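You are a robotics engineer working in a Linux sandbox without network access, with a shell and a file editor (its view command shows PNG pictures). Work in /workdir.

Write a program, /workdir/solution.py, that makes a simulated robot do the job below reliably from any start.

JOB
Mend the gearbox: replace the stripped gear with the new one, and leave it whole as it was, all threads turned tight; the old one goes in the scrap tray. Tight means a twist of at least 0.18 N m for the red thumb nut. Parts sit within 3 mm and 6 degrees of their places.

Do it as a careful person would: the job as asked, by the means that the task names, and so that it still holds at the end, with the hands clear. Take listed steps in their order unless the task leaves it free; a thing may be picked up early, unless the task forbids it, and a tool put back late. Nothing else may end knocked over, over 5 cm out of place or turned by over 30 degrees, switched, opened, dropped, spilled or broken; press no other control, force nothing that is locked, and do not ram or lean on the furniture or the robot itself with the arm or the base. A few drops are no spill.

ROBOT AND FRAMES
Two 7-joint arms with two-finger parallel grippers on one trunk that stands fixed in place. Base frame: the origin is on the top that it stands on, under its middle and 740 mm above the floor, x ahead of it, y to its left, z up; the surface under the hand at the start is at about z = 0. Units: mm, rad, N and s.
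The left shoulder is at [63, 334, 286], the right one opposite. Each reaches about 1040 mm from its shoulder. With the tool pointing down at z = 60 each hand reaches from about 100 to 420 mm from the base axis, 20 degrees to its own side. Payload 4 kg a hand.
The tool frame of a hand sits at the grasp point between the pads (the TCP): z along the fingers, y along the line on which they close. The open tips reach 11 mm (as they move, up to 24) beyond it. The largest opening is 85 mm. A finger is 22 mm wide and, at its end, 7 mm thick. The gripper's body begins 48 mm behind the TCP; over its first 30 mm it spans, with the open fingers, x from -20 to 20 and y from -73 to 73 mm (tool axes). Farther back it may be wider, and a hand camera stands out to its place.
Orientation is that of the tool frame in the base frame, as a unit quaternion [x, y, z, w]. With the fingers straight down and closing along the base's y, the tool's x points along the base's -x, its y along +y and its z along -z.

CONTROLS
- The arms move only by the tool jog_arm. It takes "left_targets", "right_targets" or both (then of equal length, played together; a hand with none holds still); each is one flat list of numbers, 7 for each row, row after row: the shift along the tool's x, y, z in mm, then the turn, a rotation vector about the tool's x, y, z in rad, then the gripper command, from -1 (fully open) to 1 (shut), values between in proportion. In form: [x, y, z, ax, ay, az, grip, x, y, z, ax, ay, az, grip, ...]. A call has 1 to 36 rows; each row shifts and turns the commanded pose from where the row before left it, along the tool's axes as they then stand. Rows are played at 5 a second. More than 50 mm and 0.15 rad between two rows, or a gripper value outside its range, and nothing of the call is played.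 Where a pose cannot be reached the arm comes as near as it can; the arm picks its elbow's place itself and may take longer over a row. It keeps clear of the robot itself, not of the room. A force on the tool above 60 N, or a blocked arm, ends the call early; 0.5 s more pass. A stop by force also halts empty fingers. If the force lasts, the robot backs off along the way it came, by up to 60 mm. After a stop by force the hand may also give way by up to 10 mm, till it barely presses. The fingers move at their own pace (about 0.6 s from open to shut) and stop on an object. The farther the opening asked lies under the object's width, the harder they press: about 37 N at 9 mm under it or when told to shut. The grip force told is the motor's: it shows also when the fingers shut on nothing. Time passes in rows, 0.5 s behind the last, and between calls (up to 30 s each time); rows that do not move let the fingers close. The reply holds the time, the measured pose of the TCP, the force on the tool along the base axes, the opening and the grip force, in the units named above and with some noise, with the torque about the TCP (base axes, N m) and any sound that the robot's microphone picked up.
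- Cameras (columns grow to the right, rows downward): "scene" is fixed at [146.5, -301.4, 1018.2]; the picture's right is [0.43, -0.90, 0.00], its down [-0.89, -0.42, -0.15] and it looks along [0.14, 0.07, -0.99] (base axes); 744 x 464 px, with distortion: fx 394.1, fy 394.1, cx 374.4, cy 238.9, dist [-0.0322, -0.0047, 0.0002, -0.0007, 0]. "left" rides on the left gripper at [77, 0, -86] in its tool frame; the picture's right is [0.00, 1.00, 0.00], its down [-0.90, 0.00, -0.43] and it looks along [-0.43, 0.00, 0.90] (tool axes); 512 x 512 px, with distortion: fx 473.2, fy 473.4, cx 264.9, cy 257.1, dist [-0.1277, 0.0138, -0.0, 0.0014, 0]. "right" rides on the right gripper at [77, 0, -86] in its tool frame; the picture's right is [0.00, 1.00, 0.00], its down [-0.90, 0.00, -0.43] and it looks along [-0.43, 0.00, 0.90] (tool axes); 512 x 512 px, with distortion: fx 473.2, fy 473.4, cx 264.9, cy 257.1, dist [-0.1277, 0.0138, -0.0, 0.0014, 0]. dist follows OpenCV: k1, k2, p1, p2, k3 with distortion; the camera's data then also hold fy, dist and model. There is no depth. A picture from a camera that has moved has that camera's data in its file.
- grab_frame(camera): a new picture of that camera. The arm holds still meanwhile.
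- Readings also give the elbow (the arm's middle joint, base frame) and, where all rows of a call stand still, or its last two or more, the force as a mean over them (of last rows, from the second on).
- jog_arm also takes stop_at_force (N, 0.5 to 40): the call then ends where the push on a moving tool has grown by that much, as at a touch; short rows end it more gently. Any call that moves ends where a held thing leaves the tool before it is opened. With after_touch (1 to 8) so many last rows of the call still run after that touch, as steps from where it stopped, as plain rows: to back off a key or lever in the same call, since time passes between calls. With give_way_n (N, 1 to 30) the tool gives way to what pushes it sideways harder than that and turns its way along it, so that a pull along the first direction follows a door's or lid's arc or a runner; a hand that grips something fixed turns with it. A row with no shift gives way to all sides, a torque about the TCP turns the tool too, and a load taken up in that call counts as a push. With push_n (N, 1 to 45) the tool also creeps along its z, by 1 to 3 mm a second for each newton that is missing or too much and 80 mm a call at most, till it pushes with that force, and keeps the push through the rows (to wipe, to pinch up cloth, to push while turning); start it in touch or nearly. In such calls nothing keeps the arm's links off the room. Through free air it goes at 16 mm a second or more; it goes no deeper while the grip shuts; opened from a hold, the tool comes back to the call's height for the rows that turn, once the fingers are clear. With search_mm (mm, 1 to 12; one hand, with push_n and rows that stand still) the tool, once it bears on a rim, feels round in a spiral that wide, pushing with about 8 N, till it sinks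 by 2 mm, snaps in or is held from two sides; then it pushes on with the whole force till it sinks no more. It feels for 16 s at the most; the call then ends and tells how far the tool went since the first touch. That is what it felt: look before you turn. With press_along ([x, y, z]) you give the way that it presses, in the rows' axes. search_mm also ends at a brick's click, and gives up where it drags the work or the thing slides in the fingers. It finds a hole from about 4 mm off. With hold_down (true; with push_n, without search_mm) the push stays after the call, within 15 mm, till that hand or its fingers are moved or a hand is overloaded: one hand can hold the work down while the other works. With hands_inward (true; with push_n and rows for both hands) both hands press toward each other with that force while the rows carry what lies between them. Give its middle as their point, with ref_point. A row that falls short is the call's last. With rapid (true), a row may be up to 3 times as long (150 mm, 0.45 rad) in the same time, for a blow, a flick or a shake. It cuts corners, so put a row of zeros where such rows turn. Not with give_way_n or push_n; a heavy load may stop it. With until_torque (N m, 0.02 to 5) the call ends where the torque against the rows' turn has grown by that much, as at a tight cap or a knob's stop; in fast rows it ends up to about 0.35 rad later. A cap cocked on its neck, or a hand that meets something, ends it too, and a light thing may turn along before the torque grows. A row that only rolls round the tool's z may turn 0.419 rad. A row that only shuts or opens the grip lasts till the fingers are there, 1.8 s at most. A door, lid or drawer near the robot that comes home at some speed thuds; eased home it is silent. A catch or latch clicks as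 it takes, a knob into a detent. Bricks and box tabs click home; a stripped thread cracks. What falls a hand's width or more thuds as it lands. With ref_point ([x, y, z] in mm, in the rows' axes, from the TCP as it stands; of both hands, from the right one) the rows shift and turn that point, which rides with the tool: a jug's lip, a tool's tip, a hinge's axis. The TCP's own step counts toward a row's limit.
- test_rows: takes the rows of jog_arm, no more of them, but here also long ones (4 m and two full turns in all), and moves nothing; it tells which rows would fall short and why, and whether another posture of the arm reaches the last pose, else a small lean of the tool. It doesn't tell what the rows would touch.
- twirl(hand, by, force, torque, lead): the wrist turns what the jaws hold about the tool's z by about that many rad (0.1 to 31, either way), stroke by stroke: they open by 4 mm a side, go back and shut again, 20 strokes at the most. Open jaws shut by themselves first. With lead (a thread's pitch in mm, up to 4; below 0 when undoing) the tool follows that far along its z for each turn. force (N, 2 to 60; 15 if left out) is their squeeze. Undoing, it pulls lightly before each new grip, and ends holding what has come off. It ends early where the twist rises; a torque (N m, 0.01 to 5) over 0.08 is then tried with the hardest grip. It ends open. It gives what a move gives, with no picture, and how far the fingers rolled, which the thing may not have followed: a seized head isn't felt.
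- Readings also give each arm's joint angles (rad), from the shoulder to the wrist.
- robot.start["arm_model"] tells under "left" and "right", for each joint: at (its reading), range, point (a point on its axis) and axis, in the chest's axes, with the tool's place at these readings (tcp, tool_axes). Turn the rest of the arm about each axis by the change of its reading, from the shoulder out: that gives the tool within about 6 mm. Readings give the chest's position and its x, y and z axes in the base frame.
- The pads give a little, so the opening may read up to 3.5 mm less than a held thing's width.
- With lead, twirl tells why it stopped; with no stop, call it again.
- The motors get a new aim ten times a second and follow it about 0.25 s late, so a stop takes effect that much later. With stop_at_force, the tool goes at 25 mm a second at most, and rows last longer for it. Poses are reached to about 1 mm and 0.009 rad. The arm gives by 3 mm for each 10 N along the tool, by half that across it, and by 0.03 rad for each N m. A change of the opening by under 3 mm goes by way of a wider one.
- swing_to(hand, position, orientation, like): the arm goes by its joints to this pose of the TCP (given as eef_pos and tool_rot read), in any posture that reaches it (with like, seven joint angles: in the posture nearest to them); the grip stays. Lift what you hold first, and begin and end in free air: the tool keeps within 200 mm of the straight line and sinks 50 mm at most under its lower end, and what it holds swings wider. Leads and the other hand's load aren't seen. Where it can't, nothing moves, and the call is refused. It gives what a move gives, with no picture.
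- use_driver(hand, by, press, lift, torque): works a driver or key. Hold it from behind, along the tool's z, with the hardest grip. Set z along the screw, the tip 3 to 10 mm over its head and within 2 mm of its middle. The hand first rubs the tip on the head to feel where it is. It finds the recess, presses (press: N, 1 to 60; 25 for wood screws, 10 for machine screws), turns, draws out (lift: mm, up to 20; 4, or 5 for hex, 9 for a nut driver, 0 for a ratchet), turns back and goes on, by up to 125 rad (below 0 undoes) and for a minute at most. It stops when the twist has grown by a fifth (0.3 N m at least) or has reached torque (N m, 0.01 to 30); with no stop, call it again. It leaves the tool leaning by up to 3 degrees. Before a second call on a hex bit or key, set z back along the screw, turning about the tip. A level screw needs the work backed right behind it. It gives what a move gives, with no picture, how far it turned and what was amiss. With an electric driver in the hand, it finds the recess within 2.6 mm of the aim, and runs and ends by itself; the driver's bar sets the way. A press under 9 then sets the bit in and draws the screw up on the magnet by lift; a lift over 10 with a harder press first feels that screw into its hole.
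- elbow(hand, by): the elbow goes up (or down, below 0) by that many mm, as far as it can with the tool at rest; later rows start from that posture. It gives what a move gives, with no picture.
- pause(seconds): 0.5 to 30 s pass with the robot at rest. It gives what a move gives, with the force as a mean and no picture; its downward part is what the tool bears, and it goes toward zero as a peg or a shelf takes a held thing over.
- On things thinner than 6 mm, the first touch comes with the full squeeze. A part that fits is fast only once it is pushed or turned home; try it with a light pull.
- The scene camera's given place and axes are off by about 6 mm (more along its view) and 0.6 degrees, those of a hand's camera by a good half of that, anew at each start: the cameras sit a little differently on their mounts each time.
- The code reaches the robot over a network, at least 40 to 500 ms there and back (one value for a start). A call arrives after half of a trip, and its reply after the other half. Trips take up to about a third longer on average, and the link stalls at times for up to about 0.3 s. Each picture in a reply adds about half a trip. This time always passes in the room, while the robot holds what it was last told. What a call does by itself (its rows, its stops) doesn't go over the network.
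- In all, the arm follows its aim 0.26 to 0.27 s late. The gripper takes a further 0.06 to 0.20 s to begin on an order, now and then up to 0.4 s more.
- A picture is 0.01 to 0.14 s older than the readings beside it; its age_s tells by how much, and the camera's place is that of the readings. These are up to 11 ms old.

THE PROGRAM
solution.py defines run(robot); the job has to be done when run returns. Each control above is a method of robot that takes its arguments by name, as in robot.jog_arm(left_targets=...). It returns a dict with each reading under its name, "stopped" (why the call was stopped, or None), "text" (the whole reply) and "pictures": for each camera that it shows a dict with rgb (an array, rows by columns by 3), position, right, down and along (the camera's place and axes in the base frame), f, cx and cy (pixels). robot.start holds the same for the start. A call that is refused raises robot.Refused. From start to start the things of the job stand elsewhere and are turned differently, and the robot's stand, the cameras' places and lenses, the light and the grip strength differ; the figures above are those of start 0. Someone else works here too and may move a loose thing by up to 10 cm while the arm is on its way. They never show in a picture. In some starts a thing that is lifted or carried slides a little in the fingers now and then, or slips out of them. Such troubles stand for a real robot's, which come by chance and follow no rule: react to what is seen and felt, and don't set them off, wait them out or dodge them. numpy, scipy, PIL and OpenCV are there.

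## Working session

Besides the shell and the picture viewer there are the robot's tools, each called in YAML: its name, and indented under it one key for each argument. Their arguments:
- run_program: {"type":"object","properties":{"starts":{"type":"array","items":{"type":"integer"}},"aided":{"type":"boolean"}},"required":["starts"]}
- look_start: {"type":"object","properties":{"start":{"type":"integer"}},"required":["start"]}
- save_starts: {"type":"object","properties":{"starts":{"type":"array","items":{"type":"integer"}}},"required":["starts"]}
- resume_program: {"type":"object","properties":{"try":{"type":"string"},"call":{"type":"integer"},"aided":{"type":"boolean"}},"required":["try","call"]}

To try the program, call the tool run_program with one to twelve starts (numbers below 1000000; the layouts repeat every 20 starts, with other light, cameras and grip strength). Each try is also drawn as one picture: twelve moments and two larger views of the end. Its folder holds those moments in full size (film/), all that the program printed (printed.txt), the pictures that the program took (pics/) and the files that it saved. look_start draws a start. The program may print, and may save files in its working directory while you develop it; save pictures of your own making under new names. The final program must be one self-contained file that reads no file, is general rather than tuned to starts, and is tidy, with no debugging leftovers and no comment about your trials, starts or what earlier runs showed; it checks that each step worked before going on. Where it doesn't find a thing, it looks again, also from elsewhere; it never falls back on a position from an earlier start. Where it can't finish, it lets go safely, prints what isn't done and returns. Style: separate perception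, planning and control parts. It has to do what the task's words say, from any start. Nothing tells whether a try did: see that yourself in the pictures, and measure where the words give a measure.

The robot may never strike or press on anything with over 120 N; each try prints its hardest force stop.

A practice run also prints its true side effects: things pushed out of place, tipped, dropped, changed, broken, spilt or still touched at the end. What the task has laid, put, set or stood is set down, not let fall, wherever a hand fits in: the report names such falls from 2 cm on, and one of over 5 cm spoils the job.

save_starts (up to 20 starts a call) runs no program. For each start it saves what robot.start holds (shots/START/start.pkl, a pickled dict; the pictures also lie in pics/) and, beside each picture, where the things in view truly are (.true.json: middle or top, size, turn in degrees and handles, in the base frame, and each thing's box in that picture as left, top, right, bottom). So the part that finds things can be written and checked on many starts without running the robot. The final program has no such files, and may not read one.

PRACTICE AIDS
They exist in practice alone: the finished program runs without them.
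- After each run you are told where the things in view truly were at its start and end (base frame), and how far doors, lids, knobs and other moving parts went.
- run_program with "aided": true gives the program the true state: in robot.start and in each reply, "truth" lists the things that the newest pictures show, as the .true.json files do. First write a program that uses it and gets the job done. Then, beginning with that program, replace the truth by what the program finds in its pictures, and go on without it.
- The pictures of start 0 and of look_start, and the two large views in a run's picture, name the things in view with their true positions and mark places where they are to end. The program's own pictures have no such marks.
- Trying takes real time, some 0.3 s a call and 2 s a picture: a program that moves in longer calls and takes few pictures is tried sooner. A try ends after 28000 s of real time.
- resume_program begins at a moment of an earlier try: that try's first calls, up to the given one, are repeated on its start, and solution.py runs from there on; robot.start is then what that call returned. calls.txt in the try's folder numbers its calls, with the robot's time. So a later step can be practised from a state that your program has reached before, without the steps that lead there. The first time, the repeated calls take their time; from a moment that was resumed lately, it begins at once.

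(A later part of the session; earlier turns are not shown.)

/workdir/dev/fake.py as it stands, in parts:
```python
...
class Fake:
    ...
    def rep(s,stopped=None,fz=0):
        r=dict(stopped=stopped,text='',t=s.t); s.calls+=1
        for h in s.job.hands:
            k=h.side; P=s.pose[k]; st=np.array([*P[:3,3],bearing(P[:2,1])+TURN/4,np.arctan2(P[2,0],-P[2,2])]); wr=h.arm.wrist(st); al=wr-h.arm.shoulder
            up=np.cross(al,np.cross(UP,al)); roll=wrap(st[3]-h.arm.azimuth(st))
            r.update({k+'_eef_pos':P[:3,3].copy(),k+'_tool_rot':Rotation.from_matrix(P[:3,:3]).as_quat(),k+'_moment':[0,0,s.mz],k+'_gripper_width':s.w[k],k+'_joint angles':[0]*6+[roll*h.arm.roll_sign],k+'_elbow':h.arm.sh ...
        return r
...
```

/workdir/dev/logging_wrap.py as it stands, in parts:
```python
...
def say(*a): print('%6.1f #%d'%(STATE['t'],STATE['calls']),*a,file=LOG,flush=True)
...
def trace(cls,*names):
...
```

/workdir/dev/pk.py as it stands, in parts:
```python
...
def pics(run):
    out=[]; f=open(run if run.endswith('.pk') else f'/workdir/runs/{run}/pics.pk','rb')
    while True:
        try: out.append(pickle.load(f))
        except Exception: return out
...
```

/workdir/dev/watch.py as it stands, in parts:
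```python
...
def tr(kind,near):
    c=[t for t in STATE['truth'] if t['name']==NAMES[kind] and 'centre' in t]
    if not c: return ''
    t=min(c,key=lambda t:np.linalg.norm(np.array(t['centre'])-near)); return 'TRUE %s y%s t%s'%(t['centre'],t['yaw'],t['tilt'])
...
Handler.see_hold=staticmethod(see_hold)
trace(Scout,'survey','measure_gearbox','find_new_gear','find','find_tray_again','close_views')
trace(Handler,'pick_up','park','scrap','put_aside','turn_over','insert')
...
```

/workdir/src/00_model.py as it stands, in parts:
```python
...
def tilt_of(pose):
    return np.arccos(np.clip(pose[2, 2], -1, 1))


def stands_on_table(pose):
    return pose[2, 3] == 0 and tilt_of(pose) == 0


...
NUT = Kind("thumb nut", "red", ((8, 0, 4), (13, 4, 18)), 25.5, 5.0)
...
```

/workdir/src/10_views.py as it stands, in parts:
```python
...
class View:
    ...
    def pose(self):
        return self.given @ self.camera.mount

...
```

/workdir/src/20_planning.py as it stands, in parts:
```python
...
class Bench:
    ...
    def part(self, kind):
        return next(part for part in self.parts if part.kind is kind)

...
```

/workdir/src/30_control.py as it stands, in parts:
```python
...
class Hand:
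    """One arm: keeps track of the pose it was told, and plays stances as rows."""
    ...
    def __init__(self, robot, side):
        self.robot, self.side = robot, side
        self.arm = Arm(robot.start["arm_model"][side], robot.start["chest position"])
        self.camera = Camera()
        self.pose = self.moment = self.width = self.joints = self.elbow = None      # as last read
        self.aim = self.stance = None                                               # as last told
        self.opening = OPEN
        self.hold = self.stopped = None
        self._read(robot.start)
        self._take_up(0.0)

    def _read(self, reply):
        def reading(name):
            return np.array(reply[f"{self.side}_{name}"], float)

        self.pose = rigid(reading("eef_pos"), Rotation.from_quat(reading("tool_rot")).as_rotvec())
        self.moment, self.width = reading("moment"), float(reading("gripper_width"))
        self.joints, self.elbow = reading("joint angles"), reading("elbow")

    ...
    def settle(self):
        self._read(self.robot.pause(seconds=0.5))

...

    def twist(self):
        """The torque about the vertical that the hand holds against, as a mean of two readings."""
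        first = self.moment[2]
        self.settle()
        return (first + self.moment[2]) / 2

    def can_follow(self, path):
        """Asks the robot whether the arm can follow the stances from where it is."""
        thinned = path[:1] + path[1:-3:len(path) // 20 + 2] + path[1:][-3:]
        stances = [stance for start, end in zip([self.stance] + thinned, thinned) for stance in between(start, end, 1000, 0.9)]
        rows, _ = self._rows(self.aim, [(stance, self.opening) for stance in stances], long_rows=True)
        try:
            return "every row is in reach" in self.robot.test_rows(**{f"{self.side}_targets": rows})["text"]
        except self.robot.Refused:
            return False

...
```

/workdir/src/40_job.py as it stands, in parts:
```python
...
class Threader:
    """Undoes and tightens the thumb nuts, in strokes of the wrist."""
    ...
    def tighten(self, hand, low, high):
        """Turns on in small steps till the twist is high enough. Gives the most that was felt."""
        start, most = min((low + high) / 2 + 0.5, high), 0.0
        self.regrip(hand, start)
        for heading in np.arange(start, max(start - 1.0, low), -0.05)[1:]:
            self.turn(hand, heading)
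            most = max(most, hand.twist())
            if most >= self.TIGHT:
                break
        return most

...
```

```bash
cd /workdir; cat dev/keep.sh; head -40 runs/022_start12/log.txt | cut -c1-220; tail -1 runs/022_start12/log.txt; echo; cut -c1-200 runs/022_start3/log.txt | head -130
```

```text
#!/bin/bash
# keep pictures of the runs with the given prefix
for d in /workdir/runs/$1_*; do n=$(basename $d); mkdir -p /workdir/data/$n; cp -n $d/pics/* /workdir/data/$n/ 2>/dev/null; done
 134.6 #118   measure_gearbox right -> pose[214.9  49.   -0. ] y-90.0 t0.0
 178.5 #144   measure_gearbox left -> pose[214.8  47.6  -0. ] y-90.0 t0.0
 226.6 #168     close_views [295.5 251.8  10. ] -> .
 226.6 #168       fit_silhouettes new gear [295.5 251.8  10. ] -> pose[296.  251.9   0.8] y119.3 t1.6
 226.6 #168     locate new gear [295.5 251.8  10. ] -> pose[296.1 252.    0. ] y-38.2 t0.0
 260.3 #183    test_rows: left hand would fall short: row 13, 14, 15, 16 (row 13: joint 1 at its end (1 is at the shoulder); short by 68.0 mm and 0.192 rad; another posture of 
 260.3 #184    test_rows: left hand would fall short: row 13, 14, 15, 16 (row 13: joint 1 at its end (1 is at the shoulder); short by 64.0 mm and 0.192 rad; another posture of 
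 273.3 #189     close_views [54.7 16.  10. ] -> [.,.,.]
 273.3 #189       fit_silhouettes [.,.,.] new gear [54.7 16.  10. ] -> None
 273.3 #189     locate [.,.,.] new gear [54.7 16.  10. ] -> None
 579.1 #384     close_views [172.4  45.8  10. ] -> .
 579.1 #384       fit_silhouettes new gear [172.4  45.8  10. ] -> None
 579.1 #384     locate new gear [172.4  45.8  10. ] -> None
 615.1 #407     close_views [245.9  22.2  10. ] -> .
 615.1 #407       fit_silhouettes new gear [245.9  22.2  10. ] -> None
 615.1 #407     locate new gear [245.9  22.2  10. ] -> None
 649.6 #430     close_views [251.4  45.7  10. ] -> .
 649.6 #430       fit_silhouettes new gear [251.4  45.7  10. ] -> None
 649.6 #430     locate new gear [251.4  45.7  10. ] -> None
 686.8 #454     close_views [248.2  -1.3  10. ] -> .
 686.8 #454       fit_silhouettes new gear [248.2  -1.3  10. ] -> None
 686.8 #454     locate new gear [248.2  -1.3  10. ] -> None
 686.8 #454   find_new_gear RAISED Stuck('the new gear was not found')
 686.8 #454 survey RAISED Stuck('the new gear was not found')
 686.8 #454 Traceback (most recent call last):
  File "solution.py", line 2082, in mend
    try: _mend(self)
         ~~~~~^^^^^^
  File "solution.py", line 1963, in mend
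    self.survey()
    ~~~~~~~~~~~^^
  File "solution.py", line 1957, in survey
    return self.scout.survey()
           ~~~~~~~~~~~~~~~~~^^
  File "solution.py", line 2046, in g
    try: r=f(*a,**k)
           ~^^^^^^^^
  File "solution.py", line 1543, in survey
    self.find_new_gear(views)
    ~~~~~~~~~~~~~~~~~~^^^^^^^
 694.2 #456 main right calibrated [np.True_, np.True_] real 518.4823904037476

 181.5 #111   measure_gearbox left -> pose[ 214.8 -251.6   -0.5] y-90.0 t0.0
 230.4 #133   measure_gearbox right -> pose[ 215.5 -252.8   -0.5] y-90.0 t0.0
 282.3 #155     close_views [136.4  33.5  10. ] -> .
 282.3 #155       fit_silhouettes new gear [136.4  33.5  10. ] -> pose[134.6  35.6   2.2] y0.0 t4.7
 282.3 #155     locate new gear [136.4  33.5  10. ] -> pose[134.6  35.9   0. ] y77.0 t0.0
 282.3 #155   find_new_gear -> None
 282.3 #155 survey -> None
 299.5 #162     approach left thumb nut<seat pose[ 182.9 -159.6   71.5] y-90.0 t0.0> 0.00 -> [opt[ 182.9 -159.6  101.2] h-1.32 l0.00 c0.0,[-3.52,0.88]]
 385.4 #183    reply [ 182.5 -160.4  106.6] F [-0.5  0.2  0.1] w 25.7 stopped in row 4 (left hand): touch
 401.7 #188   unscrew left thumb nut<hand pose[ 182.9 -159.6   71.5] y-90.0 t0.0> -> None
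 416.4 #194    reply [223.8 -63.6  29. ] F [0.4 0.4 1.2] w 25.3 stopped in row 12 (left hand): touch
 421.0 #198       seen thumb nut table d [0.4 0.5] pose[224.  -62.9   0. ] y-52.7 t0.0 TRUE [224.0, -63.0, 9.0] y39.0 t0
 421.0 #198   park left 0.00 -> None
 421.0 #198 bring thumb nut<table pose[224.  -62.9   0. ] y-52.7 t0.0> table -> None
 425.4 #202     approach left thumb nut<seat pose[ 246.9 -159.7   71.5] y-90.0 t0.0> 0.00 -> [opt[ 246.9 -159.7  101.2] h-1.21 l0.00 c0.0,[-3.41,0.99]]
 513.8 #223    reply [ 247.6 -158.9  104.1] F [1.9 2.2 0.7] w 25.9 stopped in row 4 (left hand): touch
 530.9 #228   unscrew left thumb nut<hand pose[ 246.9 -159.7   71.5] y-90.0 t0.0> -> None
 546.0 #234    reply [ 367.7 -159.7   30.1] F [-0.9 -0.6 -0.5] w 24.9 stopped in row 7 (left hand): touch
 550.8 #238       seen thumb nut table d [-1.4  2.3] pose[ 366.5 -157.9    0. ] y-78.6 t0.0 TRUE [366.0, -158.0, 9.0] y17.0 t0
 550.8 #238   park left 0.00 -> None
 550.8 #238 bring thumb nut<table pose[ 366.5 -157.9    0. ] y-78.6 t0.0> table -> None
 560.6 #245     approach left thumb nut<seat pose[ 214.8 -343.6   71.5] y-90.0 t0.0> 0.00 -> [opt[ 214.8 -343.6  101.2] h-1.04 l0.00 c0.0,[-2.94,0.86]]
 659.3 #271    reply [ 214.7 -343.9  105.8] F [ 0.5 -0.8 -0.5] w 25.1 stopped in row 3 (left hand): touch
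 672.5 #275    reply [ 215.  -343.7  107.3] F [ 1.  -4.   1.1] w 26.0 stopped in row 4 (left hand): touch
 689.8 #280   unscrew left thumb nut<hand pose[ 214.8 -343.6   71.5] y-90.0 t0.0> -> None
 705.2 #286    reply [317.6 -62.1  29. ] F [-0.2  0.6  0.3] w 26.1 stopped in row 14 (left hand): touch
 709.9 #290       seen thumb nut table d [-0.2  1.1] pose[318.1 -62.    0. ] y-87.2 t0.0 TRUE [318.0, -62.0, 9.0] y179.0 t0
 709.9 #290   park left 0.00 -> None
 709.9 #290 bring thumb nut<table pose[318.1 -62.    0. ] y-87.2 t0.0> table -> None
 716.4 #294       seen cover seat d [ 0.4 -0.3] pose[ 215.2 -239.7   66.5] y-90.0 t0.0 TRUE [215.0, -252.0, 82.0] y-90.0 t0
 730.9 #302   pick_up left cover<hand pose[ 215.2 -239.7   66.5] y-90.0 t0.0> -> None
 742.8 #307    reply [416.5   8.8  35.3] F [ 0.1 -0.2 -0.4] w 22.1 stopped in row 3 (left hand): touch
 747.8 #311       seen cover table d [0.4 1. ] pose[416.5   9.3   0. ] y142.2 t0.0 TRUE [407.0, 16.0, 15.0] y142.0 t0
 747.8 #311   park left 0.00 [] -> None
 747.8 #311 bring cover<table pose[416.5   9.3   0. ] y142.2 t0.0> table -> None
 754.8 #315       seen long sleeve seat d [-0.2 -0.2] pose[ 214.7 -221.3   40.5] y-90.0 t0.0 TRUE [215.0, -221.0, 54.0] y-90.0 t0
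 770.2 #323   pick_up left long sleeve<hand pose[ 214.7 -221.3   40.5] y-90.0 t0.0> -> None
 781.7 #328    reply [ 345.6 -232.4   33.1] F [0.6 0.2 0.3] w 15.1 stopped in row 12 (left hand): touch
 786.5 #332       seen long sleeve table d [ 0.4 -0. ] pose[ 346.  -232.4    0. ] y-34.6 t0.0 TRUE [346.0, -232.0, 13.0] y-35.0 t0
 786.5 #332   park left 0.00 [] -> None
 786.5 #332 bring long sleeve<table pose[ 346.  -232.4    0. ] y-34.6 t0.0> table -> None
 792.4 #336       seen short sleeve seat d [ 0.1 -0.2] pose[ 214.9 -257.6   51.5] y-90.0 t0.0 TRUE [215.0, -258.0, 59.0] y-90.0 t0
 807.2 #344   pick_up left short sleeve<hand pose[ 214.9 -257.6   51.5] y-90.0 t0.0> -> None
 819.0 #349    reply [247.8   8.6  28.3] F [-0.8  0.   0. ] w 13.8 stopped in row 14 (left hand): touch
 823.7 #353       seen short sleeve table d [ 0.3 -0.3] pose[248.    8.1   0. ] y-81.9 t0.0 TRUE [248.0, 8.0, 7.0] y-82.0 t0
 823.7 #353   park left 0.00 [] -> None
 823.7 #353 bring short sleeve<table pose[248.    8.1   0. ] y-81.9 t0.0> table -> None
 830.4 #357       seen orange gear seat d [-0.2 -0.4] pose[ 214.6 -296.3   42.5] y-90.0 t0.0 TRUE [215.0, -297.0, 64.0] y-90.0 t0
 851.5 #368   pick_up left orange gear<hand pose[ 214.6 -296.3   42.5] y-90.0 t0.0> -> None
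 863.7 #373    reply [491.  127.2  50.1] F [0.6 0.1 0.6] w 16.0 stopped in row 9 (left hand): touch
 868.2 #377       seen orange gear table d [0.5 0.2] pose[490.9 127.6   0. ] y-47.8 t0.0 TRUE [491.0, 127.0, 21.0] y-48.0 t0
 868.2 #377   park left 0.00 [] -> None
 868.2 #377 bring orange gear<table pose[490.9 127.6   0. ] y-47.8 t0.0> table -> None
 876.5 #381       seen green gear seat d [0.  0.1] pose[ 214.8 -257.4   31.5] y-90.1 t0.0 TRUE [215.0, -258.0, 42.0] y-90.0 t0
 894.6 #391   pick_up left green gear<hand pose[ 214.8 -257.4   31.5] y-90.1 t0.0> -> None
 906.3 #396    reply [222.1 104.3  33.8] F [-0.7  0.4 -0.4] w 27.3 stopped in row 11 (left hand): touch
 911.0 #400       seen green gear table d [ 0.3 -0.1] pose[222.7 103.6   0. ] y-68.7 t0.0 TRUE [223.0, 103.0, 10.0] y-69.0 t0
 911.0 #400   park left 0.00 [] -> None
 911.0 #400 bring green gear<table pose[222.7 103.6   0. ] y-68.7 t0.0> table -> None
 918.2 #404       seen stripped gear seat d [-0.3  0. ] pose[ 214.6 -221.    20.5] y-90.0 t0.0 TRUE [217.0, -221.0, 31.0] y-90.0 t0
 937.1 #414   pick_up left stripped gear<hand pose[ 214.6 -221.    20.5] y-90.0 t0.0> -> None
 949.4 #419    reply [298.  175.5  35.7] F [-0.9  1.2 -0.1] w 27.1 stopped in row 11 (left hand): touch
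 954.4 #423       seen stripped gear table d [ 0.6 -0.2] pose[298.  175.7   0. ] y-48.1 t0.0 TRUE [299.0, 177.0, 10.0] y-48.0 t0
 954.4 #423   park left 0.00 [.] -> None
 980.7 #430       seen stripped gear table d [ 0.7 -1. ] pose[298.7 174.7   0. ] y-48.1 t0.0 TRUE [299.0, 177.0, 10.0] y-48.0 t0
 985.3 #433       seen stripped gear table d [ 0.2 -0.1] pose[298.9 174.6   0. ] y-48.1 t0.0 TRUE [299.0, 177.0, 10.0] y-48.0 t0
1000.9 #444       hold stripped gear w 27.1 d [-0.4  1. ] dyaw 0.12 pose[298.9 174.5  -0. ] y-48.1 t0.0 TRUE [300.0, 176.0, 10.0] y-48.0 t0
1006.0 #445   pick_up right stripped gear<hand pose[298.9 174.6   0. ] y-48.1 t0.0> -> None
1019.0 #450     shows_tray pose[ 234.6 -528.3    0. ] y90.3 t0.0 -> True
1027.9 #453    reply [ 237.8 -527.7   41.4] F [0.9 0.1 0.2] w 27.1 stopped in row 15 (right hand): touch
1032.8 #457       seen stripped gear tray d [1.5 0.2] pose[ 238.5 -528.     4. ] y-123.2 t0.0 TRUE [239.0, -529.0, 14.0] y-123.0 t0
1035.4 #459     shows_tray pose[ 234.6 -528.3    0. ] y90.3 t0.0 -> True
1035.4 #459   scrap right -> None
1035.4 #459 bring stripped gear<tray pose[ 238.5 -528.     4. ] y-123.2 t0.0> tray -> None
1055.8 #466       seen new gear table d [0.2 0. ] pose[134.8  35.9   0. ] y76.9 t0.0 TRUE [135.0, 36.0, 10.0] y77.0 t0
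1060.3 #469       seen new gear table d [-0. -0.] pose[134.7  35.9   0. ] y77.0 t0.0 TRUE [135.0, 36.0, 10.0] y77.0 t0
1077.5 #481       hold new gear w 27.4 d [-0.  -0.3] dyaw 0.04 pose[134.4  35.2   0. ] y77.0 t0.0 TRUE [134.0, 35.0, 10.0] y77.0 t0
1082.5 #482   pick_up left new gear<hand pose[134.7  35.9   0. ] y77.0 t0.0> -> None
1088.1 #486       hold new gear w 27.4 d [0.1 0.3] dyaw 0.00 pose[ 212.9 -220.3   91.4] y20.7 t0.3 TRUE [213.0, -220.0, 101.0] y21.0 t0
1111.7 #497       seen new gear seat d [-0.   0.5] pose[ 215.  -221.3   20.5] y20.7 t0.0 TRUE [215.0, -222.0, 31.0] y21.0 t0
1111.7 #497   insert left -> None
1111.7 #497 bring new gear<seat pose[ 215.  -221.3   20.5] y20.7 t0.0> seat -> None
1120.5 #502       seen green gear table d [ 0.2 -0.3] pose[222.9 103.4   0. ] y-68.7 t0.0 TRUE [223.0, 103.0, 10.0] y-69.0 t0
1125.2 #505       seen green gear table d [-0.2  0.2] pose[222.8 103.6   0. ] y-68.7 t0.0 TRUE [223.0, 103.0, 10.0] y-69.0 t0
1142.1 #517       hold green gear w 27.2 d [-0.  0.] dyaw -0.03 pose[224.5 104.8   0. ] y-68.7 t0.0 TRUE [224.0, 105.0, 10.0] y-69.0 t0
1147.2 #518   pick_up left green gear<hand pose[222.8 103.6   0. ] y-68.7 t0.0> -> None
1153.2 #522       hold green gear w 27.2 d [-0.1  0.1] dyaw 0.09 pose[ 214.1 -258.5   93.4] y-100.4 t0.1 TRUE [214.0, -258.0, 103.0] y-100.0 t0
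1172.2 #530    reply [ 214.9 -257.8   66.7] F [-0.9 -2.1 -0.4] w 27.2 stopped in row 36 (left hand): touch
1178.2 #535       seen green gear seat d [0.4 0.3] pose[ 214.8 -257.4   31.5] y-101.0 t0.0 TRUE [215.0, -258.0, 42.0] y-101.0 t0
1178.2 #535   insert left -> None
1178.2 #535 bring green gear<seat pose[ 214.8 -257.4   31.5] y-101.0 t0.0> seat -> None
1186.3 #539       seen orange gear table d [-0.   0.1] pose[490.8 127.7   0. ] y-47.9 t0.0 TRUE [491.0, 127.0, 21.0] y-48.0 t0
1191.2 #542       seen orange gear table d [ 0.1 -0.2] pose[490.9 127.5   0. ] y-47.8 t0.0 TRUE [491.0, 127.0, 21.0] y-48.0 t0
1208.4 #554       hold orange gear w 16.1 d [-0.  -0.3] dyaw 0.29 pose[491.3 128.5   0. ] y-47.8 t0.0 TRUE [491.0, 129.0, 21.0] y-48.0 t0
1213.5 #555   pick_up left orange gear<hand pose[490.9 127.5   0. ] y-47.8 t0.0> -> None
1220.3 #559       hold orange gear w 16.1 d [-0.2  0.8] dyaw -0.16 pose[ 215.  -294.8   90.8] y-98.6 t0.1 TRUE [215.0, -295.0, 112.0] y-99.0 t0
1234.1 #564    reply [ 215.2 -296.    92.8] F [-0.5 -0.6  1.2] w 16.1 stopped in row 29 (left hand): touch
1240.1 #569       seen orange gear seat d [0.3 0.2] pose[ 215.1 -296.    42.5] y-99.0 t0.0 TRUE [215.0, -296.0, 64.0] y-99.0 t0
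1240.1 #569   insert left -> None
1240.1 #569 bring orange gear<seat pose[ 215.1 -296.    42.5] y-99.0 t0.0> seat -> None
1246.4 #573       seen long sleeve table d [0.  0.2] pose[ 346.  -232.2    0. ] y-34.6 t0.0 TRUE [346.0, -232.0, 13.0] y-35.0 t0
1250.5 #576       seen long sleeve table d [-0.1 -0.1] pose[ 345.9 -232.3    0. ] y-34.6 t0.0 TRUE [346.0, -232.0, 13.0] y-35.0 t0
1260.9 #583       hold long sleeve w 14.8 d [-0.1 -0.4] dyaw -0.00 pose[ 346.  -231.9   -0. ] y-34.6 t0.0 TRUE [346.0, -232.0, 13.0] y-35.0 t0
1265.9 #584   pick_up left long sleeve<hand pose[ 345.9 -232.3    0. ] y-34.6 t0.0> -> None
1271.5 #588       hold long sleeve w 14.8 d [0.1 0.7] dyaw 0.00 pose[ 213.1 -220.7   93.7] y-89.8 t0.0 TRUE [213.0, -221.0, 106.0] y-90.0 t0
1281.2 #593    reply [ 215.8 -222.6  103.5] F [-2.7  0.9  2.8] w 14.8 stopped in row 11 (left hand): touch
1290.2 #595     press left 4 -> None
1294.6 #596    reply [ 215.3 -222.5   74.9] F [-1.2 -0.1  0.9] w 14.8 stopped in row 16 (left hand): touch
1300.9 #601       seen long sleeve seat d [-0.   0.4] pose[ 215.  -221.1   40.5] y-91.0 t0.0 TRUE [215.0, -221.0, 54.0] y-91.0 t0
1300.9 #601   insert left -> None
1300.9 #601 bring long sleeve<seat pose[ 215.  -221.1   40.5] y-91.0 t0.0> seat -> None
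1307.3 #605       seen short sleeve table d [ 0.3 -0.4] pose[248.3   7.7   0. ] y-81.9 t0.0 TRUE [248.0, 8.0, 7.0] y-82.0 t0
1311.1 #608       seen short sleeve table d [-0.2  0.4] pose[248.1   8.1   0. ] y-81.9 t0.0 TRUE [248.0, 8.0, 7.0] y-82.0 t0
1328.1 #620       hold short sleeve w 14.1 d [-0.1  0.1] dyaw -0.00 pose[247.7   7.8  -0. ] y-81.9 t0.0 TRUE [248.0, 8.0, 7.0] y-82.0 t0
1333.1 #621   pick_up left short sleeve<hand pose[248.1   8.1   0. ] y-81.9 t0.0> -> None
1338.7 #625       hold short sleeve w 14.1 d [ 0.2 -0.2] dyaw -0.00 pose[ 212.  -257.4   92.9] y-90.0 t0.2 TRUE [212.0, -257.0, 100.0] y-90.0 t0
1350.8 #630    reply [ 214.  -256.8   80.2] F [-0.5  1.3  0.2] w 14.1 stopped in row 23 (left hand): touch
1356.6 #635       seen short sleeve seat d [-0.2 -0.1] pose[ 214.8 -258.2   51.5] y-90.0 t0.0 TRUE [215.0, -258.0, 59.0] y-90.0 t0
1356.6 #635   insert left -> None
1356.6 #635 bring short sleeve<seat pose[ 214.8 -258.2   51.5] y-90.0 t0.0> seat -> None
1363.8 #639       seen cover table d [-0.1 -0. ] pose[416.3   9.3   0. ] y142.2 t0.0 TRUE [407.0, 16.0, 15.0] y142.0 t0
1367.7 #642       seen cover table d [-0.1  0.3] pose[416.3   9.6   0. ] y142.1 t0.0 TRUE [407.0, 16.0, 15.0] y142.0 t0
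1384.8 #654       hold cover w 21.8 d [0.3 0.4] dyaw -0.11 pose[416.    9.8  -0. ] y142.2 t0.0 TRUE [406.0, 17.0, 15.0] y142.0 t0
1390.3 #655   pick_up left cover<hand pose[416.3   9.6   0. ] y142.1 t0.0> -> None
1397.8 #659       hold cover w 21.8 d [ 0.6 -0.9] dyaw -0.05 pose[ 213.1 -241.   100.1] y-90.3 t0.6 TRUE [213.0, -252.0, 115.0] y-90.0 t1
1419.7 #672       seen cover seat d [-0.4 -0.1] pose[ 214.4 -238.9   66.5] y-89.8 t0.0 TRUE [214.0, -251.0, 82.0] y-90.0 t0
1419.7 #672   insert left -> None
1419.7 #672 bring cover<seat pose[ 214.4 -238.9   66.5] y-89.8 t0.0> seat -> None
1426.4 #676       seen thumb nut table d [ 0.1 -0. ] pose[224.1 -62.9   0. ] y-52.7 t0.0 TRUE [224.0, -63.0, 9.0] y39.0 t0
1430.4 #679       seen thumb nut table d [-0.2  0. ] pose[223.9 -62.9   0. ] y-52.7 t0.0 TRUE [224.0, -63.0, 9.0] y39.0 t0
```

```bash
cd /workdir; cut -c1-220 runs/022_start3/log.txt | tail -n +131
```

```text
1447.1 #691       hold thumb nut w 26.1 d [0.2 0.1] dyaw 0.00 pose[224.8 -62.1  -0. ] y-52.7 t0.0 TRUE [225.0, -62.0, 9.0] y39.0 t0
1452.5 #692   pick_up left thumb nut<hand pose[223.9 -62.9   0. ] y-52.7 t0.0> [0.00] -> None
1455.8 #696     approach left thumb nut<hand pose[223.9 -62.9   0. ] y-52.7 t0.0> 0.00 -> [opt[ 182.9 -159.6  101.2] h-1.32 l0.00 c0.0,[-3.52,0.88]]
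1461.2 #699       hold thumb nut w 26.1 d [ 0.6 -0.6] dyaw -0.00 pose[ 182.6 -160.8  108.1] y50.0 t0.2 TRUE [182.0, -161.0, 117.0] y142.0 t0
1471.4 #704    reply [ 183.4 -159.4  107.8] F [-0.3 -1.2  0.7] w 26.1 stopped in row 14 (left hand): touch
1483.4 #708    reply [ 182.2 -159.7  107.2] F [ 0.  -1.5 -0.2] w 26.1 stopped in row 4 (left hand): touch
1484.6 #709     start_thread left -3.52 0.88 -> None
1558.1 #723    reply [ 182.9 -160.1  102.4] F [-0.5  0.9  0.2] w 25.0 stopped in row 12 (left hand): the torque grew by the amount asked
1595.9 #748     tighten left -3.52 0.88 -> 0.31
1598.8 #750   screw_on left -> None
1598.8 #750 bring thumb nut<seat pose[ 183.5 -160.1   71.5] y-80.9 t0.0> seat -> None
1604.0 #754       seen thumb nut table d [-0.1 -0.1] pose[ 366.4 -157.9    0. ] y-78.6 t0.0 TRUE [366.0, -158.0, 9.0] y17.0 t0
1608.0 #757       seen thumb nut table d [-0.   0.2] pose[ 366.4 -157.7    0. ] y-78.6 t0.0 TRUE [366.0, -158.0, 9.0] y17.0 t0
1620.8 #766       hold thumb nut w 25.1 d [-0.1  0. ] dyaw 0.00 pose[ 367.1 -157.2   -0. ] y-78.6 t0.0 TRUE [367.0, -157.0, 9.0] y18.0 t0
1626.3 #767   pick_up left thumb nut<hand pose[ 366.4 -157.7    0. ] y-78.6 t0.0> [0.00] -> None
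1632.0 #772     approach left thumb nut<hand pose[ 366.4 -157.7    0. ] y-78.6 t0.0> 0.00 -> [opt[ 246.9 -159.7  101.2] h-1.21 l0.00 c0.0,[-3.41,0.99]]
1637.5 #775       hold thumb nut w 25.1 d [ 0.8 -0.3] dyaw 0.00 pose[ 244.6 -159.7  105.2] y33.9 t0.4 TRUE [245.0, -160.0, 114.0] y131.0 t1
1650.7 #782    reply [ 247.1 -159.7  107.8] F [-0.3 -0.7  0.6] w 25.1 stopped in row 14 (left hand): touch
1662.7 #786    reply [ 246.5 -159.8  107.1] F [ 1.1 -0.4 -0.3] w 25.1 stopped in row 4 (left hand): touch
1664.0 #787     start_thread left -3.41 0.99 -> None
1737.7 #801    reply [ 245.1 -160.2  102.2] F [-0.8 -1.6  2.9] w 25.2 stopped in row 12 (left hand): the torque grew by the amount asked
1770.3 #822     tighten left -3.41 0.99 -> 0.30
1774.6 #824   screw_on left -> None
1774.6 #824 bring thumb nut<seat pose[ 247.6 -160.9   71.5] y-91.0 t0.0> seat -> None
1779.5 #828       seen thumb nut table d [-0.2  0.3] pose[317.9 -61.7   0. ] y-87.2 t0.0 TRUE [318.0, -62.0, 9.0] y179.0 t0
1783.5 #831       seen thumb nut table d [ 0.1 -0.3] pose[318. -62.   0.] y-87.2 t0.0 TRUE [318.0, -62.0, 9.0] y179.0 t0
1799.5 #842       hold thumb nut w 26.0 d [-0.3  0.2] dyaw -0.00 pose[319.1 -61.5  -0. ] y-87.2 t0.0 TRUE [319.0, -61.0, 9.0] y180.0 t1
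1805.0 #843   pick_up left thumb nut<hand pose[318. -62.   0.] y-87.2 t0.0> [0.00] -> None
1809.2 #847     approach left thumb nut<hand pose[318. -62.   0.] y-87.2 t0.0> 0.00 -> [opt[ 214.8 -343.6  101.2] h-1.04 l0.00 c0.0,[-2.94,0.86]]
1814.8 #850       hold thumb nut w 26.0 d [ 0.5 -0.5] dyaw -0.00 pose[ 215.2 -342.5  107.2] y26.4 t0.2 TRUE [215.0, -342.0, 116.0] y-67.0 t1
1824.9 #855    reply [ 214.4 -344.3  108.2] F [ 0.5 -2.2 -1.2] w 25.6 stopped in row 14 (left hand): touch
1836.0 #859    reply [ 215.4 -343.7  107.3] F [ 1.  -7.1 -0.9] w 25.6 stopped in row 4 (left hand): touch
1837.2 #860     start_thread left -2.94 0.86 -> None
1930.7 #878    reply [ 215.3 -344.   101.7] F [-0.3  0.6  0.7] w 26.1 stopped in row 3 (left hand): the torque grew by the amount asked
1953.4 #893     tighten left -2.94 0.86 -> 0.30
1956.8 #895   screw_on left -> None
1956.8 #895 bring thumb nut<seat pose[ 215.2 -344.1   71.5] y-73.4 t0.0> seat -> None
1961.9 #897 main left calibrated [np.True_, np.True_] real 1768.9753608703613
```

View /workdir/runs/022_start3/film.png

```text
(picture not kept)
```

```bash
cd /workdir; ls data/runs runs | tr '\n' ' '; cd dev; cat > n1.py <<'E'
from pk import *
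import os
for f in sorted(glob.glob('/workdir/data/runs/*.pk')):
    P=pics(f); 
    first=[t for p in P for t in p['truth'] if t['name']=='red thumb nut'][:1]
    last=[[(t['centre'],t['yaw']) for t in p['truth'] if t['name']=='red thumb nut'] for p in P[-2:]]
    print(os.path.basename(f),first and first[0]['yaw'],last[-1])
E
python3 n1.py; grep -n "def tighten" -B45 -A25 ../data/src_v1/40_job.py | head -120
```

```text
data/runs: 013_start0.pk 013_start0.txt 013_start17.pk 013_start17.txt 013_start4.pk 013_start4.txt 013_start7.pk 013_start7.txt 015_start1.pk 015_start1.txt 015_start10.pk 015_start10.txt 015_start11.pk 015_start11.txt 015_start13.pk 015_start13.txt 015_start16.pk 015_start16.txt 015_start2.pk 015_start2.txt 015_start3.pk 015_start3.txt 015_start5.pk 015_start5.txt 015_start6.pk 015_start6.txt 015_start7.pk 015_start7.txt 015_start8.pk 015_start8.txt 015_start9.pk 015_start9.txt  runs: 002_start7 003_start7 005_start17 006_start17 007_start17 007_start18 008_start17 008_start18 008_start19 008_start2 008_start8 009_start17 010_start0 010_start1 010_start2 010_start3 010_start4 010_start5 010_start6 010_start7 010_start8 010_start9 011_start4 011_start7 012_start0 012_start1 012_start10 012_start11 012_start13 012_start16 012_start5 012_start6 012_start8 012_start9 013_start0 013_start17 013_start4 013_start7 014_start0 014_start17 014_start7 015_start1 015_start10 015_start11 015_start13 015_start16 015_start2 015_start3 015_start5 015_start6 015_start7 015_start8 015_start9 016_start17 017_start17 018_start17 019_start17 020_start0 020_start1 020_start10 020_start12 020_start17 020_start18 020_start2 020_start6 020_start7 020_start9 021_start0 021_start12 021_start13 021_start14 021_start15 021_start17 021_start18 021_start19 021_start2 021_start3 021_start7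 021_start8 022_start12 022_start3 013_start0.pk -45.0 [([200.0, 31.0, 9.0], 81.0), ([367.0, -87.0, 9.0], 54.0), ([319.0, -17.0, 9.0], 21.0)]
013_start17.pk -90.0 [([183.0, 140.0, 81.0], -91.0), ([247.0, 140.0, 81.0], -69.0), ([215.0, -44.0, 81.0], -80.0)]
013_start4.pk -90.0 [([224.0, -112.0, 9.0], 37.0), ([215.0, -394.0, 86.0], 33.0)]
013_start7.pk -90.0 [([183.0, 140.0, 81.0], -90.0), ([247.0, 140.0, 81.0], -90.0), ([215.0, -44.0, 81.0], -90.0)]
015_start1.pk -90.0 [([226.0, -65.0, 9.0], 34.0), ([295.0, -87.0, 9.0], -20.0), ([366.0, -183.0, 9.0], 176.0)]
015_start10.pk -90.0 [([320.0, -137.0, 9.0], 149.0), ([274.0, -65.0, 9.0], 7.0), ([199.0, 272.0, 9.0], 9.0)]
015_start11.pk -45.0 [([174.0, 9.0, 9.0], 20.0), ([150.0, -231.0, 9.0], 115.0), ([247.0, 54.0, 9.0], 20.0)]
015_start13.pk -90.0 [([183.0, 240.0, 123.0], 177.0), ([247.0, 240.0, 81.0], -90.0), ([215.0, 56.0, 81.0], -90.0)]
015_start16.pk -135.0 [([177.0, 248.0, 9.0], -125.0), ([319.0, 54.0, 9.0], -8.0), ([391.0, 272.0, 9.0], -65.0)]
015_start2.pk -90.0 [([183.0, 140.0, 81.0], -87.0), ([247.0, 140.0, 81.0], -99.0), ([215.0, -44.0, 81.0], -106.0)]
015_start3.pk -90.0 [([224.0, -63.0, 9.0], 37.0), ([367.0, -161.0, 9.0], 10.0), ([320.0, -64.0, 9.0], 167.0)]
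015_start5.pk -90.0 [([223.0, -64.0, 9.0], 37.0), ([319.0, -63.0, 9.0], 9.0), ([277.0, -9.0, 13.0], -160.0)]
015_start6.pk -45.0 [([136.0, -90.0, 81.0], -39.0), ([182.0, -45.0, 81.0], -59.0), ([289.0, -197.0, 81.0], -52.0)]
015_start7.pk -90.0 [([201.0, 223.0, 9.0], 6.0)]
015_start8.pk -90.0 [([225.0, -114.0, 9.0], 36.0), ([295.0, -137.0, 9.0], -18.0), ([201.0, -41.0, 9.0], 106.0)]
015_start9.pk -90.0 [([183.0, 140.0, 81.0], -77.0), ([247.0, 140.0, 81.0], -73.0), ([215.0, -44.0, 81.0], -108.0)]
274-        turned = 0.0
275-        while turned < 31 or self.is_attached(hand):
276-            if turned > 70:
277-                raise Stuck("a nut does not come off")
278-            turned += self.stroke(hand, nut, low, high, NUT_SEAT + turned / TURN * PITCH)
279-        hand.held = np.linalg.inv(hand.pose) @ upright(*nut.seat[:2, 3], NUT_SEAT + min(turned / TURN * PITCH, 6) + 7)
280-        self.note_hold(hand)
281-        self.lift(hand, Option(hand.stance, 30))
282-
283-    def screw_on(self, nut):
284-        hand = self.main
285-        lean, span = self.nut_leans(hand, nut)[0]
286-        self.lift(hand, self.grasp(hand, nut, [lean]))
287-        option = self.go(hand, [Option(self.nut_stance(nut, heading, lean, NUT_SEAT), 30)
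288-                                for heading in np.mean(span) + np.array([0, 0.3, -0.3])])
289-        low, high = self.confirmed_span(hand, nut, lean, span)
290-        hand.move(*self.arc(nut, hand.stance[3], high, lean, NUT_SEAT + 30))
291-        self.check_hold(hand)
292-
293-        def carrying(heading, height):
294-            return stance_with(hand.held[:3, 3], (*nut.seat[:2, 3], height), heading, lean)
295-
296-        hand.align(carrying(high, STUD_TOP + 4))
297-        if hand.lower(carrying(high, STUD_TOP - 6), 3, step=0.7):
298-            raise Retry("the nut did not meet its stud")
299-        height = hand.load_pose[2, 3]
300-        hand.move(carrying(high, height - 1.5))
301-        for _ in range(4):
302-            hand.move(*[carrying(heading, height - 1.5 - (high - heading) / TURN * PITCH)
303-                        for heading in np.linspace(high, low, int((high - low) / 0.135) + 2)[1:]], until_torque=0.15)
304-            turned = high - hand.stance[3]
305-            hand.move(raised(hand.stance, 1.5))
306-            if self.is_attached(hand):
307-                break
308-            hand.move(*[carrying(heading, height - 1.5) for heading in np.linspace(low, high, int((high - low) / 0.135) + 2)])
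309-        else:
310-            raise Retry("the nut did not take the thread")
311-        while not hand.stopped:
312-            if turned > 70:
313-                raise Stuck("a nut does not get tight")
314-            turned -= self.stroke(hand, nut, high, low, max(height - turned / TURN * PITCH, NUT_SEAT), until_torque=0.12)
315-        self.tighten(hand, nut, low, high)
316-        self.let_go(hand, "seat", option)
317-        self.sight(hand.look(), nut)
318-
319:    def tighten(self, hand, nut, low, high):
320-        lean, start = hand.stance[4], min((low + high) / 2 + 0.35, high)
321-        for _ in range(4):
322-            self.stroke(hand, nut, start, start, NUT_SEAT)
323-            hand.move(*[self.nut_stance(nut, start - 0.02 * i, lean, NUT_SEAT) for i in range(1, 35)], until_torque=0.42)
324-            if hand.stopped and start - hand.stance[3] < 0.2:
325-                return
326-
327-    # ---------------------------------------------------------------------------------------- moving parts
328-
329-    def leans_for(self, hand, part, pose):
330-        """The leans with which the hand can hold the part at a pose."""
331-        return {option.stance[4] for option in grips(self.bench, hand.arm, part, pose) if option.cost < 8}
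332-
333-    def tray_spots(self):
334-        return [self.bench.tray @ upright(x, y, TRAY_FLOOR) for x, y in ((0, 0), (18, 0), (-18, 0), (0, 10), (0, -10))]
335-
336-    def leans_at_goal(self, hand, part, goal):
337-        if goal == "tray":
338-            return set().union(*(self.leans_for(hand, part, spot) for spot in self.tray_spots()[:3]))
339-        if goal == "seat":
340-            if hand is not self.main:
341-                return set()
342-            return {self.nut_leans(hand, part)[0][0]} if part.kind is NUT else self.leans_for(hand, part, part.seat)
343-        return set(LEANS)
344-
```

```bash
cd /workdir; python3 - <<'E'
p='src/00_model.py'; s=open(p).read()
s=s.replace("return pose[2, 3] == 0 and tilt_of(pose) == 0","return abs(pose[2, 3]) < 0.01 and tilt_of(pose) < 0.001"); open(p,'w').write(s)
p='src/30_control.py'; s=open(p).read()
s=s.replace('''        self.pose = self.moment = self.width = self.joints = self.elbow = None      # as last read
        self.aim = self.stance = None                                               # as last told
''','''        self.pose = self.force = self.moment = self.width = self.joints = self.elbow = None     # as last read
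        self.aim = self.stance = None                                                           # as last told
''')
s=s.replace('''        self.moment, self.width = reading("moment"), float(reading("gripper_width"))
''','''        self.force, self.moment, self.width = reading("ft_force"), reading("moment"), float(reading("gripper_width"))
''')
old=s[s.index("    def twist(self)"):s.index("    def can_follow")]
new='''    def twist(self, point):
        """The torque that the hand holds against about the vertical through a point, as a mean of two readings."""
        def reading():
            return self.moment[2] + np.cross(self.pose[:3, 3] - point, self.force)[2] / 1000

        first = reading()
        self.settle()
        return (first + reading()) / 2

'''
s=s.replace(old,new); open(p,'w').write(s)
p='src/40_job.py'; s=open(p).read()
s=s.replace("most = max(most, hand.twist())","most = max(most, hand.twist(hand.hold.part.seat[:3, 3]))"); open(p,'w').write(s)
p='dev/fake.py'; s=open(p).read()
s=s.replace("k+'_moment':[0,0,s.mz],","k+'_moment':[0,0,s.mz],k+'_ft_force':[0,0,0],"); open(p,'w').write(s)
p='dev/watch.py'; s=open(p).read()
s=s.replace("trace(Scout,'survey'","""_twist=Hand.twist; TW=[]
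def twist(self,point):
    r=_twist(self,point); TW.append('%.2f(%s)'%(r,tr(NUT,point+[0,0,9]).split(' y')[-1].split('.')[0])); return r
Hand.twist=twist
_tighten=Threader.tighten
def tighten(self,*a):
    TW.clear()
    try: return _tighten(self,*a)
    finally: say('      twists',*TW,'turned %.1f'%a[0].hold.part.turned)
Threader.tighten=tighten
trace(Scout,'survey'""",1); open(p,'w').write(s)
E
cat > dev/lg.py <<'E'
"""digest of the logs of a run: only what is out of the ordinary"""
import sys,glob,re,os
for d in sorted(glob.glob(f'/workdir/runs/{sys.argv[1]}_start*'),key=lambda d:int(d.split('start')[1])):
    if len(sys.argv)>2 and d.split('start')[1] not in sys.argv[2:]: continue
    if not os.path.exists(d+'/log.txt'): print(d,'no log'); continue
    print('==',os.path.basename(d)); L=open(d+'/log.txt').read().split('\n'); last=''
    for l in L:
        odd=any(k in l for k in ('RAISED','UNSEEN','press','find ','find_on','locate','turn_over','put_aside','find_tray','False','sound','left the tool','short by','Error','main ','File','INJECT'))
        m=re.search(r'(seen|hold) .* d \[ *(\S+) +(\S+) *\]',l)
        if m and max(abs(float(m.group(2))),abs(float(m.group(3))))>(2.5 if m.group(1)=='seen' else 1.1): odd=True
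        if 'reply' in l and 'touch' not in l and 'torque grew' not in l: odd=True
        if 'twists' in l:
            v=[float(x.split('(')[0]) for x in l.split('twists')[1].split('turned')[0].split()]
            if not v or max(v)<0.29: odd=True
        if 'test_rows' in l: odd=False
        if 'locate new gear' in l and float(l.split()[0])<450 and 'None' not in l: odd=False
        if 'RAISED' in l:
            e=l.split('RAISED')[1]
            if e==last: continue
            last=e
        else: last=''
        if odd: print(re.sub(r' +',' ',l)[:200])
E
cd dev; python3 fake.py a.png 4 | cut -c1-200; cd ..; dev/mk.sh dev/watch.py
```

```text
  views {'left': 14, 'right': 5} cal [np.True_, np.True_] clues [9, 334, 377, 397, 192] close 5
4 left sim 1221 calls 572 cpu 20 |thu l-0.0 >ta0.5 |thu l0.0 >ta-0.0 |thu l0.0 >ta-0.0/0.24 |cov l1.3 >ta-1.5 |lon l-0.3 >ta-0.5 |sho l0.2 >ta-0.5 |ora l0.2 >ta-0.0 |gre l0.0 >ta0.5 |str l0.0 >ta-0.0 
2100 solution.py
```

run_program:
  starts: [0,2,7,8,12,13,14,15,17,18,19,16]
  aided: true

```text
start 0: the simulator could not run this start; take another

start 2: the simulator could not run this start; take another

start 7: the simulator could not run this start; take another

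start 8: the simulator could not run this start; take another

start 12: the simulator could not run this start; take another

start 13: the simulator could not run this start; take another

start 14: the simulator could not run this start; take another

start 15: the simulator could not run this start; take another

start 17: the simulator could not run this start; take another

start 18: the simulator could not run this start; take another

start 19: the simulator could not run this start; take another

start 16: the simulator could not run this start; take another
```

```bash
cd /workdir; uptime; ls runs | tail -15; ls runs/023* 2>/dev/null | head -20; df -h /workdir | tail -1; du -sh runs data
```

```text
 21:56:02 up  5:10,  0 users,  load average: 0.02, 0.40, 0.49
021_start8
022_start12
022_start3
023_start0
023_start12
023_start13
023_start14
023_start15
023_start16
023_start17
023_start18
023_start19
023_start2
023_start7
023_start8
runs/023_start0:
log.txt
pics
pics.pk
printed.txt
solution.py

runs/023_start12:
log.txt
pics
pics.pk
printed.txt
solution.py

runs/023_start13:
log.txt
pics
pics.pk
printed.txt
solution.py
/dev/vda        252G  4.4G   77G   6% /
2.3G	runs
682M	data
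```

```bash
cd /workdir; for d in runs/023_*; do echo $d $(tail -1 $d/log.txt | cut -c1-120) "|" $(tail -2 $d/printed.txt | cut -c1-200) $(stat -c %y $d/log.txt | cut -c12-19); done; free -m; dmesg 2>/dev/null | tail -5
```

```text
runs/023_start0 665.2 #301 reply [ 324.3 -233.3 107. ] F [-2.5 -1.5 0.7] w 25.5 stopped in row 5 (left hand): touch | 21:53:35
runs/023_start12 671.8 #381 pick_up right orange gear<hand pose[214.9 4.4 43.1] y-89.5 t0.0> -> None | 21:53:35
runs/023_start13 660.7 #347 seen long sleeve seat d [-0.1 0.3] pose[215.8 179. 40.8] y-90.0 t0.0 TRUE [215.0, 179.0, 54.0] y-90 | 21:53:31
runs/023_start14 700.0 #308 bring thumb nut<table pose[224.9 4.2 0. ] y-74.9 t0.0> table -> None | 21:53:36
runs/023_start15 677.3 #338 seen cover seat d [ 0.6 -0.4] pose[ 215.4 -239.5 67. ] y-89.9 t0.0 TRUE [215.0, -252.0, 82.0] y-90.0 | Trying again: the thumb nut is not in the fingers. 21:53:32
runs/023_start16 630.9 #299 seen cover seat d [-0.4 -0.1] pose[263.4 173.7 66.7] y-135.1 t0.0 TRUE [257.0, 165.0, 82.0] y-135.0 t | 21:53:35
runs/023_start17 659.4 #337 pick_up right long sleeve<hand pose[215.9 79.8 41.5] y-90.0 t0.0> -> None | 21:53:35
runs/023_start18 638.0 #357 reply [175.2 224.4 27.5] F [-0.5 0.2 -0.1] w 13.9 stopped in row 10 (right hand): touch | 21:53:36
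runs/023_start19 695.1 #351 pick_up right short sleeve<hand pose[215.5 41.2 52.1] y-90.0 t0.0> -> None | 21:53:37
runs/023_start2 710.0 #351 pick_up right short sleeve<hand pose[214.1 42.3 52.3] y-90.0 t0.0> -> None | 21:53:31
runs/023_start7 666.4 #356 bring short sleeve<table pose[153.3 223.5 0. ] y-162.8 t0.0> table -> None | 21:53:37
runs/023_start8 644.6 #323 test_rows: left hand would fall short: row 1 (row 1: the arm would meet the other arm; short by 25.0 mm a | Trying again: the thumb nut did not come up: None. 21:53:37
               total        used        free      shared  buff/cache   available
Mem:            3987         295        3760          13         109        3691
Swap:              0           0           0
```

```bash
cd /workdir; sed -n '/628.5/,$p' runs/023_start8/log.txt | cut -c1-260 | head -12; grep -c "" runs/023_start8/log.txt; grep -h "test_rows" runs/023_start*/log.txt | sed 's/.*test_rows: //' | sed 's/row [0-9, ]*//g' | cut -c1-90 | sed 's/short by.*//' | sort | uniq -c | sort -rn; grep -v test_rows runs/023_start8/log.txt | cut -c1-200 | tail -12; ls runs/023_start8/pics | tail -5; grep -h "survey ->" runs/023_start*/log.txt | tr '\n' ' '
```

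```text
 628.5 #291    reply [ 210.7 -394.1  115.8] F [ 0.  -0.5 -0.3] w 25.9 left hand out of reach, approached as far as the arm can: row 2 (row 2: the arm would meet the other arm; short by 4.0 mm and 0.0 rad)
 628.5 #291   unscrew left thumb nut<hand pose[ 215.5 -394.8   72.2] y-90.0 t0.0> RAISED Retry('the thumb nut did not come up: None')
 630.9 #294    test_rows: left hand would fall short: row 1 (row 1: the arm would meet the other arm; short by 36.0 mm and 0.0 rad; another posture of the arm reaches the last 
 630.9 #295    test_rows: left hand would fall short: row 1 (row 1: the arm would meet the other arm; short by 61.0 mm and 0.0 rad; another posture of the arm reaches the last 
 630.9 #296    test_rows: left hand would fall short: row 1 (row 1: the arm would meet the other arm; short by 61.0 mm and 0.0 rad; another posture of the arm reaches the last 
 630.9 #297    test_rows: left hand would fall short: row 1 (row 1: the arm would meet the other arm; short by 36.0 mm and 0.0 rad; another posture of the arm reaches the last 
 630.9 #298    test_rows: left hand would fall short: row 1 (row 1: the arm would meet the other arm; short by 61.0 mm and 0.0 rad; another posture of the arm reaches the last 
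 630.9 #299    test_rows: left hand would fall short: row 1 (row 1: the arm would meet the other arm; short by 36.0 mm and 0.0 rad; another posture of the arm reaches the last 
 630.9 #300    test_rows: left hand would fall short: row 1 (row 1: the arm would meet the other arm; short by 61.0 mm and 0.0 rad; another posture of the arm reaches the last 
 630.9 #301    test_rows: left hand would fall short: row 1 (row 1: the arm would meet the other arm; short by 36.0 mm and 0.0 rad; another posture of the arm reaches the last 
 630.9 #302    test_rows: left hand would fall short: row 1 (row 1: the arm would meet the other arm; short by 36.0 mm and 0.0 rad; another posture of the arm reaches the last 
 630.9 #303    test_rows: left hand would fall short: row 1 (row 1: the arm would meet the other arm; short by 61.0 mm and 0.0 rad; another posture of the arm reaches the last 
57
     29 left hand would fall short: (: the arm would meet the other arm; 
     14 left hand would fall short: (: joint 1 at its end (1 is at the shoulder); 
 421.9 #222   unscrew left thumb nut<hand pose[ 247.4 -210.7   72.2] y-90.0 t0.0> -> None
 435.9 #228    reply [ 295.9 -136.    29. ] F [-0.3 -0.4  0.2] w 25.2 stopped in row 13 (left hand): touch
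 439.3 #232       seen thumb nut table d [ 0.5 -2.5] pose[ 296.4 -138.7    0. ] y-110.7 t0.0 TRUE [296.0, -138.0, 9.0] y-17.0 t0
 439.3 #232   park left 0.00 -> None
 439.3 #232 bring thumb nut<table pose[ 296.4 -138.7    0. ] y-110.7 t0.0> table -> None
 442.9 #236     approach left thumb nut<seat pose[ 215.5 -394.8   72.2] y-90.0 t0.0> 0.24 -> [opt[ 214.5 -390.3  103.3] h-1.36 l0.24 c0.0,[-2.36,-0.36]]
 580.5 #274    reply [ 211.6 -392.8  107.5] F [ 1.9  2.7 -0.4] w 25.1 stopped in row 5 (left hand): touch
 592.4 #278    reply [ 211.7 -392.9  108.5] F [3.9 3.2 1.5] w 25.1 stopped in row 5 (left hand): touch
 604.1 #282    reply [ 211.9 -393.1  107.9] F [0.8 4.2 0.4] w 25.8 stopped in row 6 (left hand): touch
 615.1 #286    reply [ 212.1 -392.9  108.4] F [ 1.   4.9 -0.4] w 25.9 stopped in row 1 (left hand): touch
 628.5 #291    reply [ 210.7 -394.1  115.8] F [ 0.  -0.5 -0.3] w 25.9 left hand out of reach, approached as far as the arm can: row 2 (row 2: the arm would meet the other arm; short by 4.0 mm and 0.0 
 628.5 #291   unscrew left thumb nut<hand pose[ 215.5 -394.8   72.2] y-90.0 t0.0> RAISED Retry('the thumb nut did not come up: None')
177_left.png
228_left.json
228_left.png
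274_left.json
274_left.png
 319.9 #186 survey -> None  226.1 #168 survey -> None  244.7 #172 survey -> None  232.7 #150 survey -> None  225.9 #158 survey -> None  258.9 #169 survey -> None  246.4 #170 survey -> None  212.8 #164 survey -> None  243.2 #163 survey -> None  259.9 #166 survey -> None  218.4 #163 survey -> None  202.5 #149 survey -> None 
```

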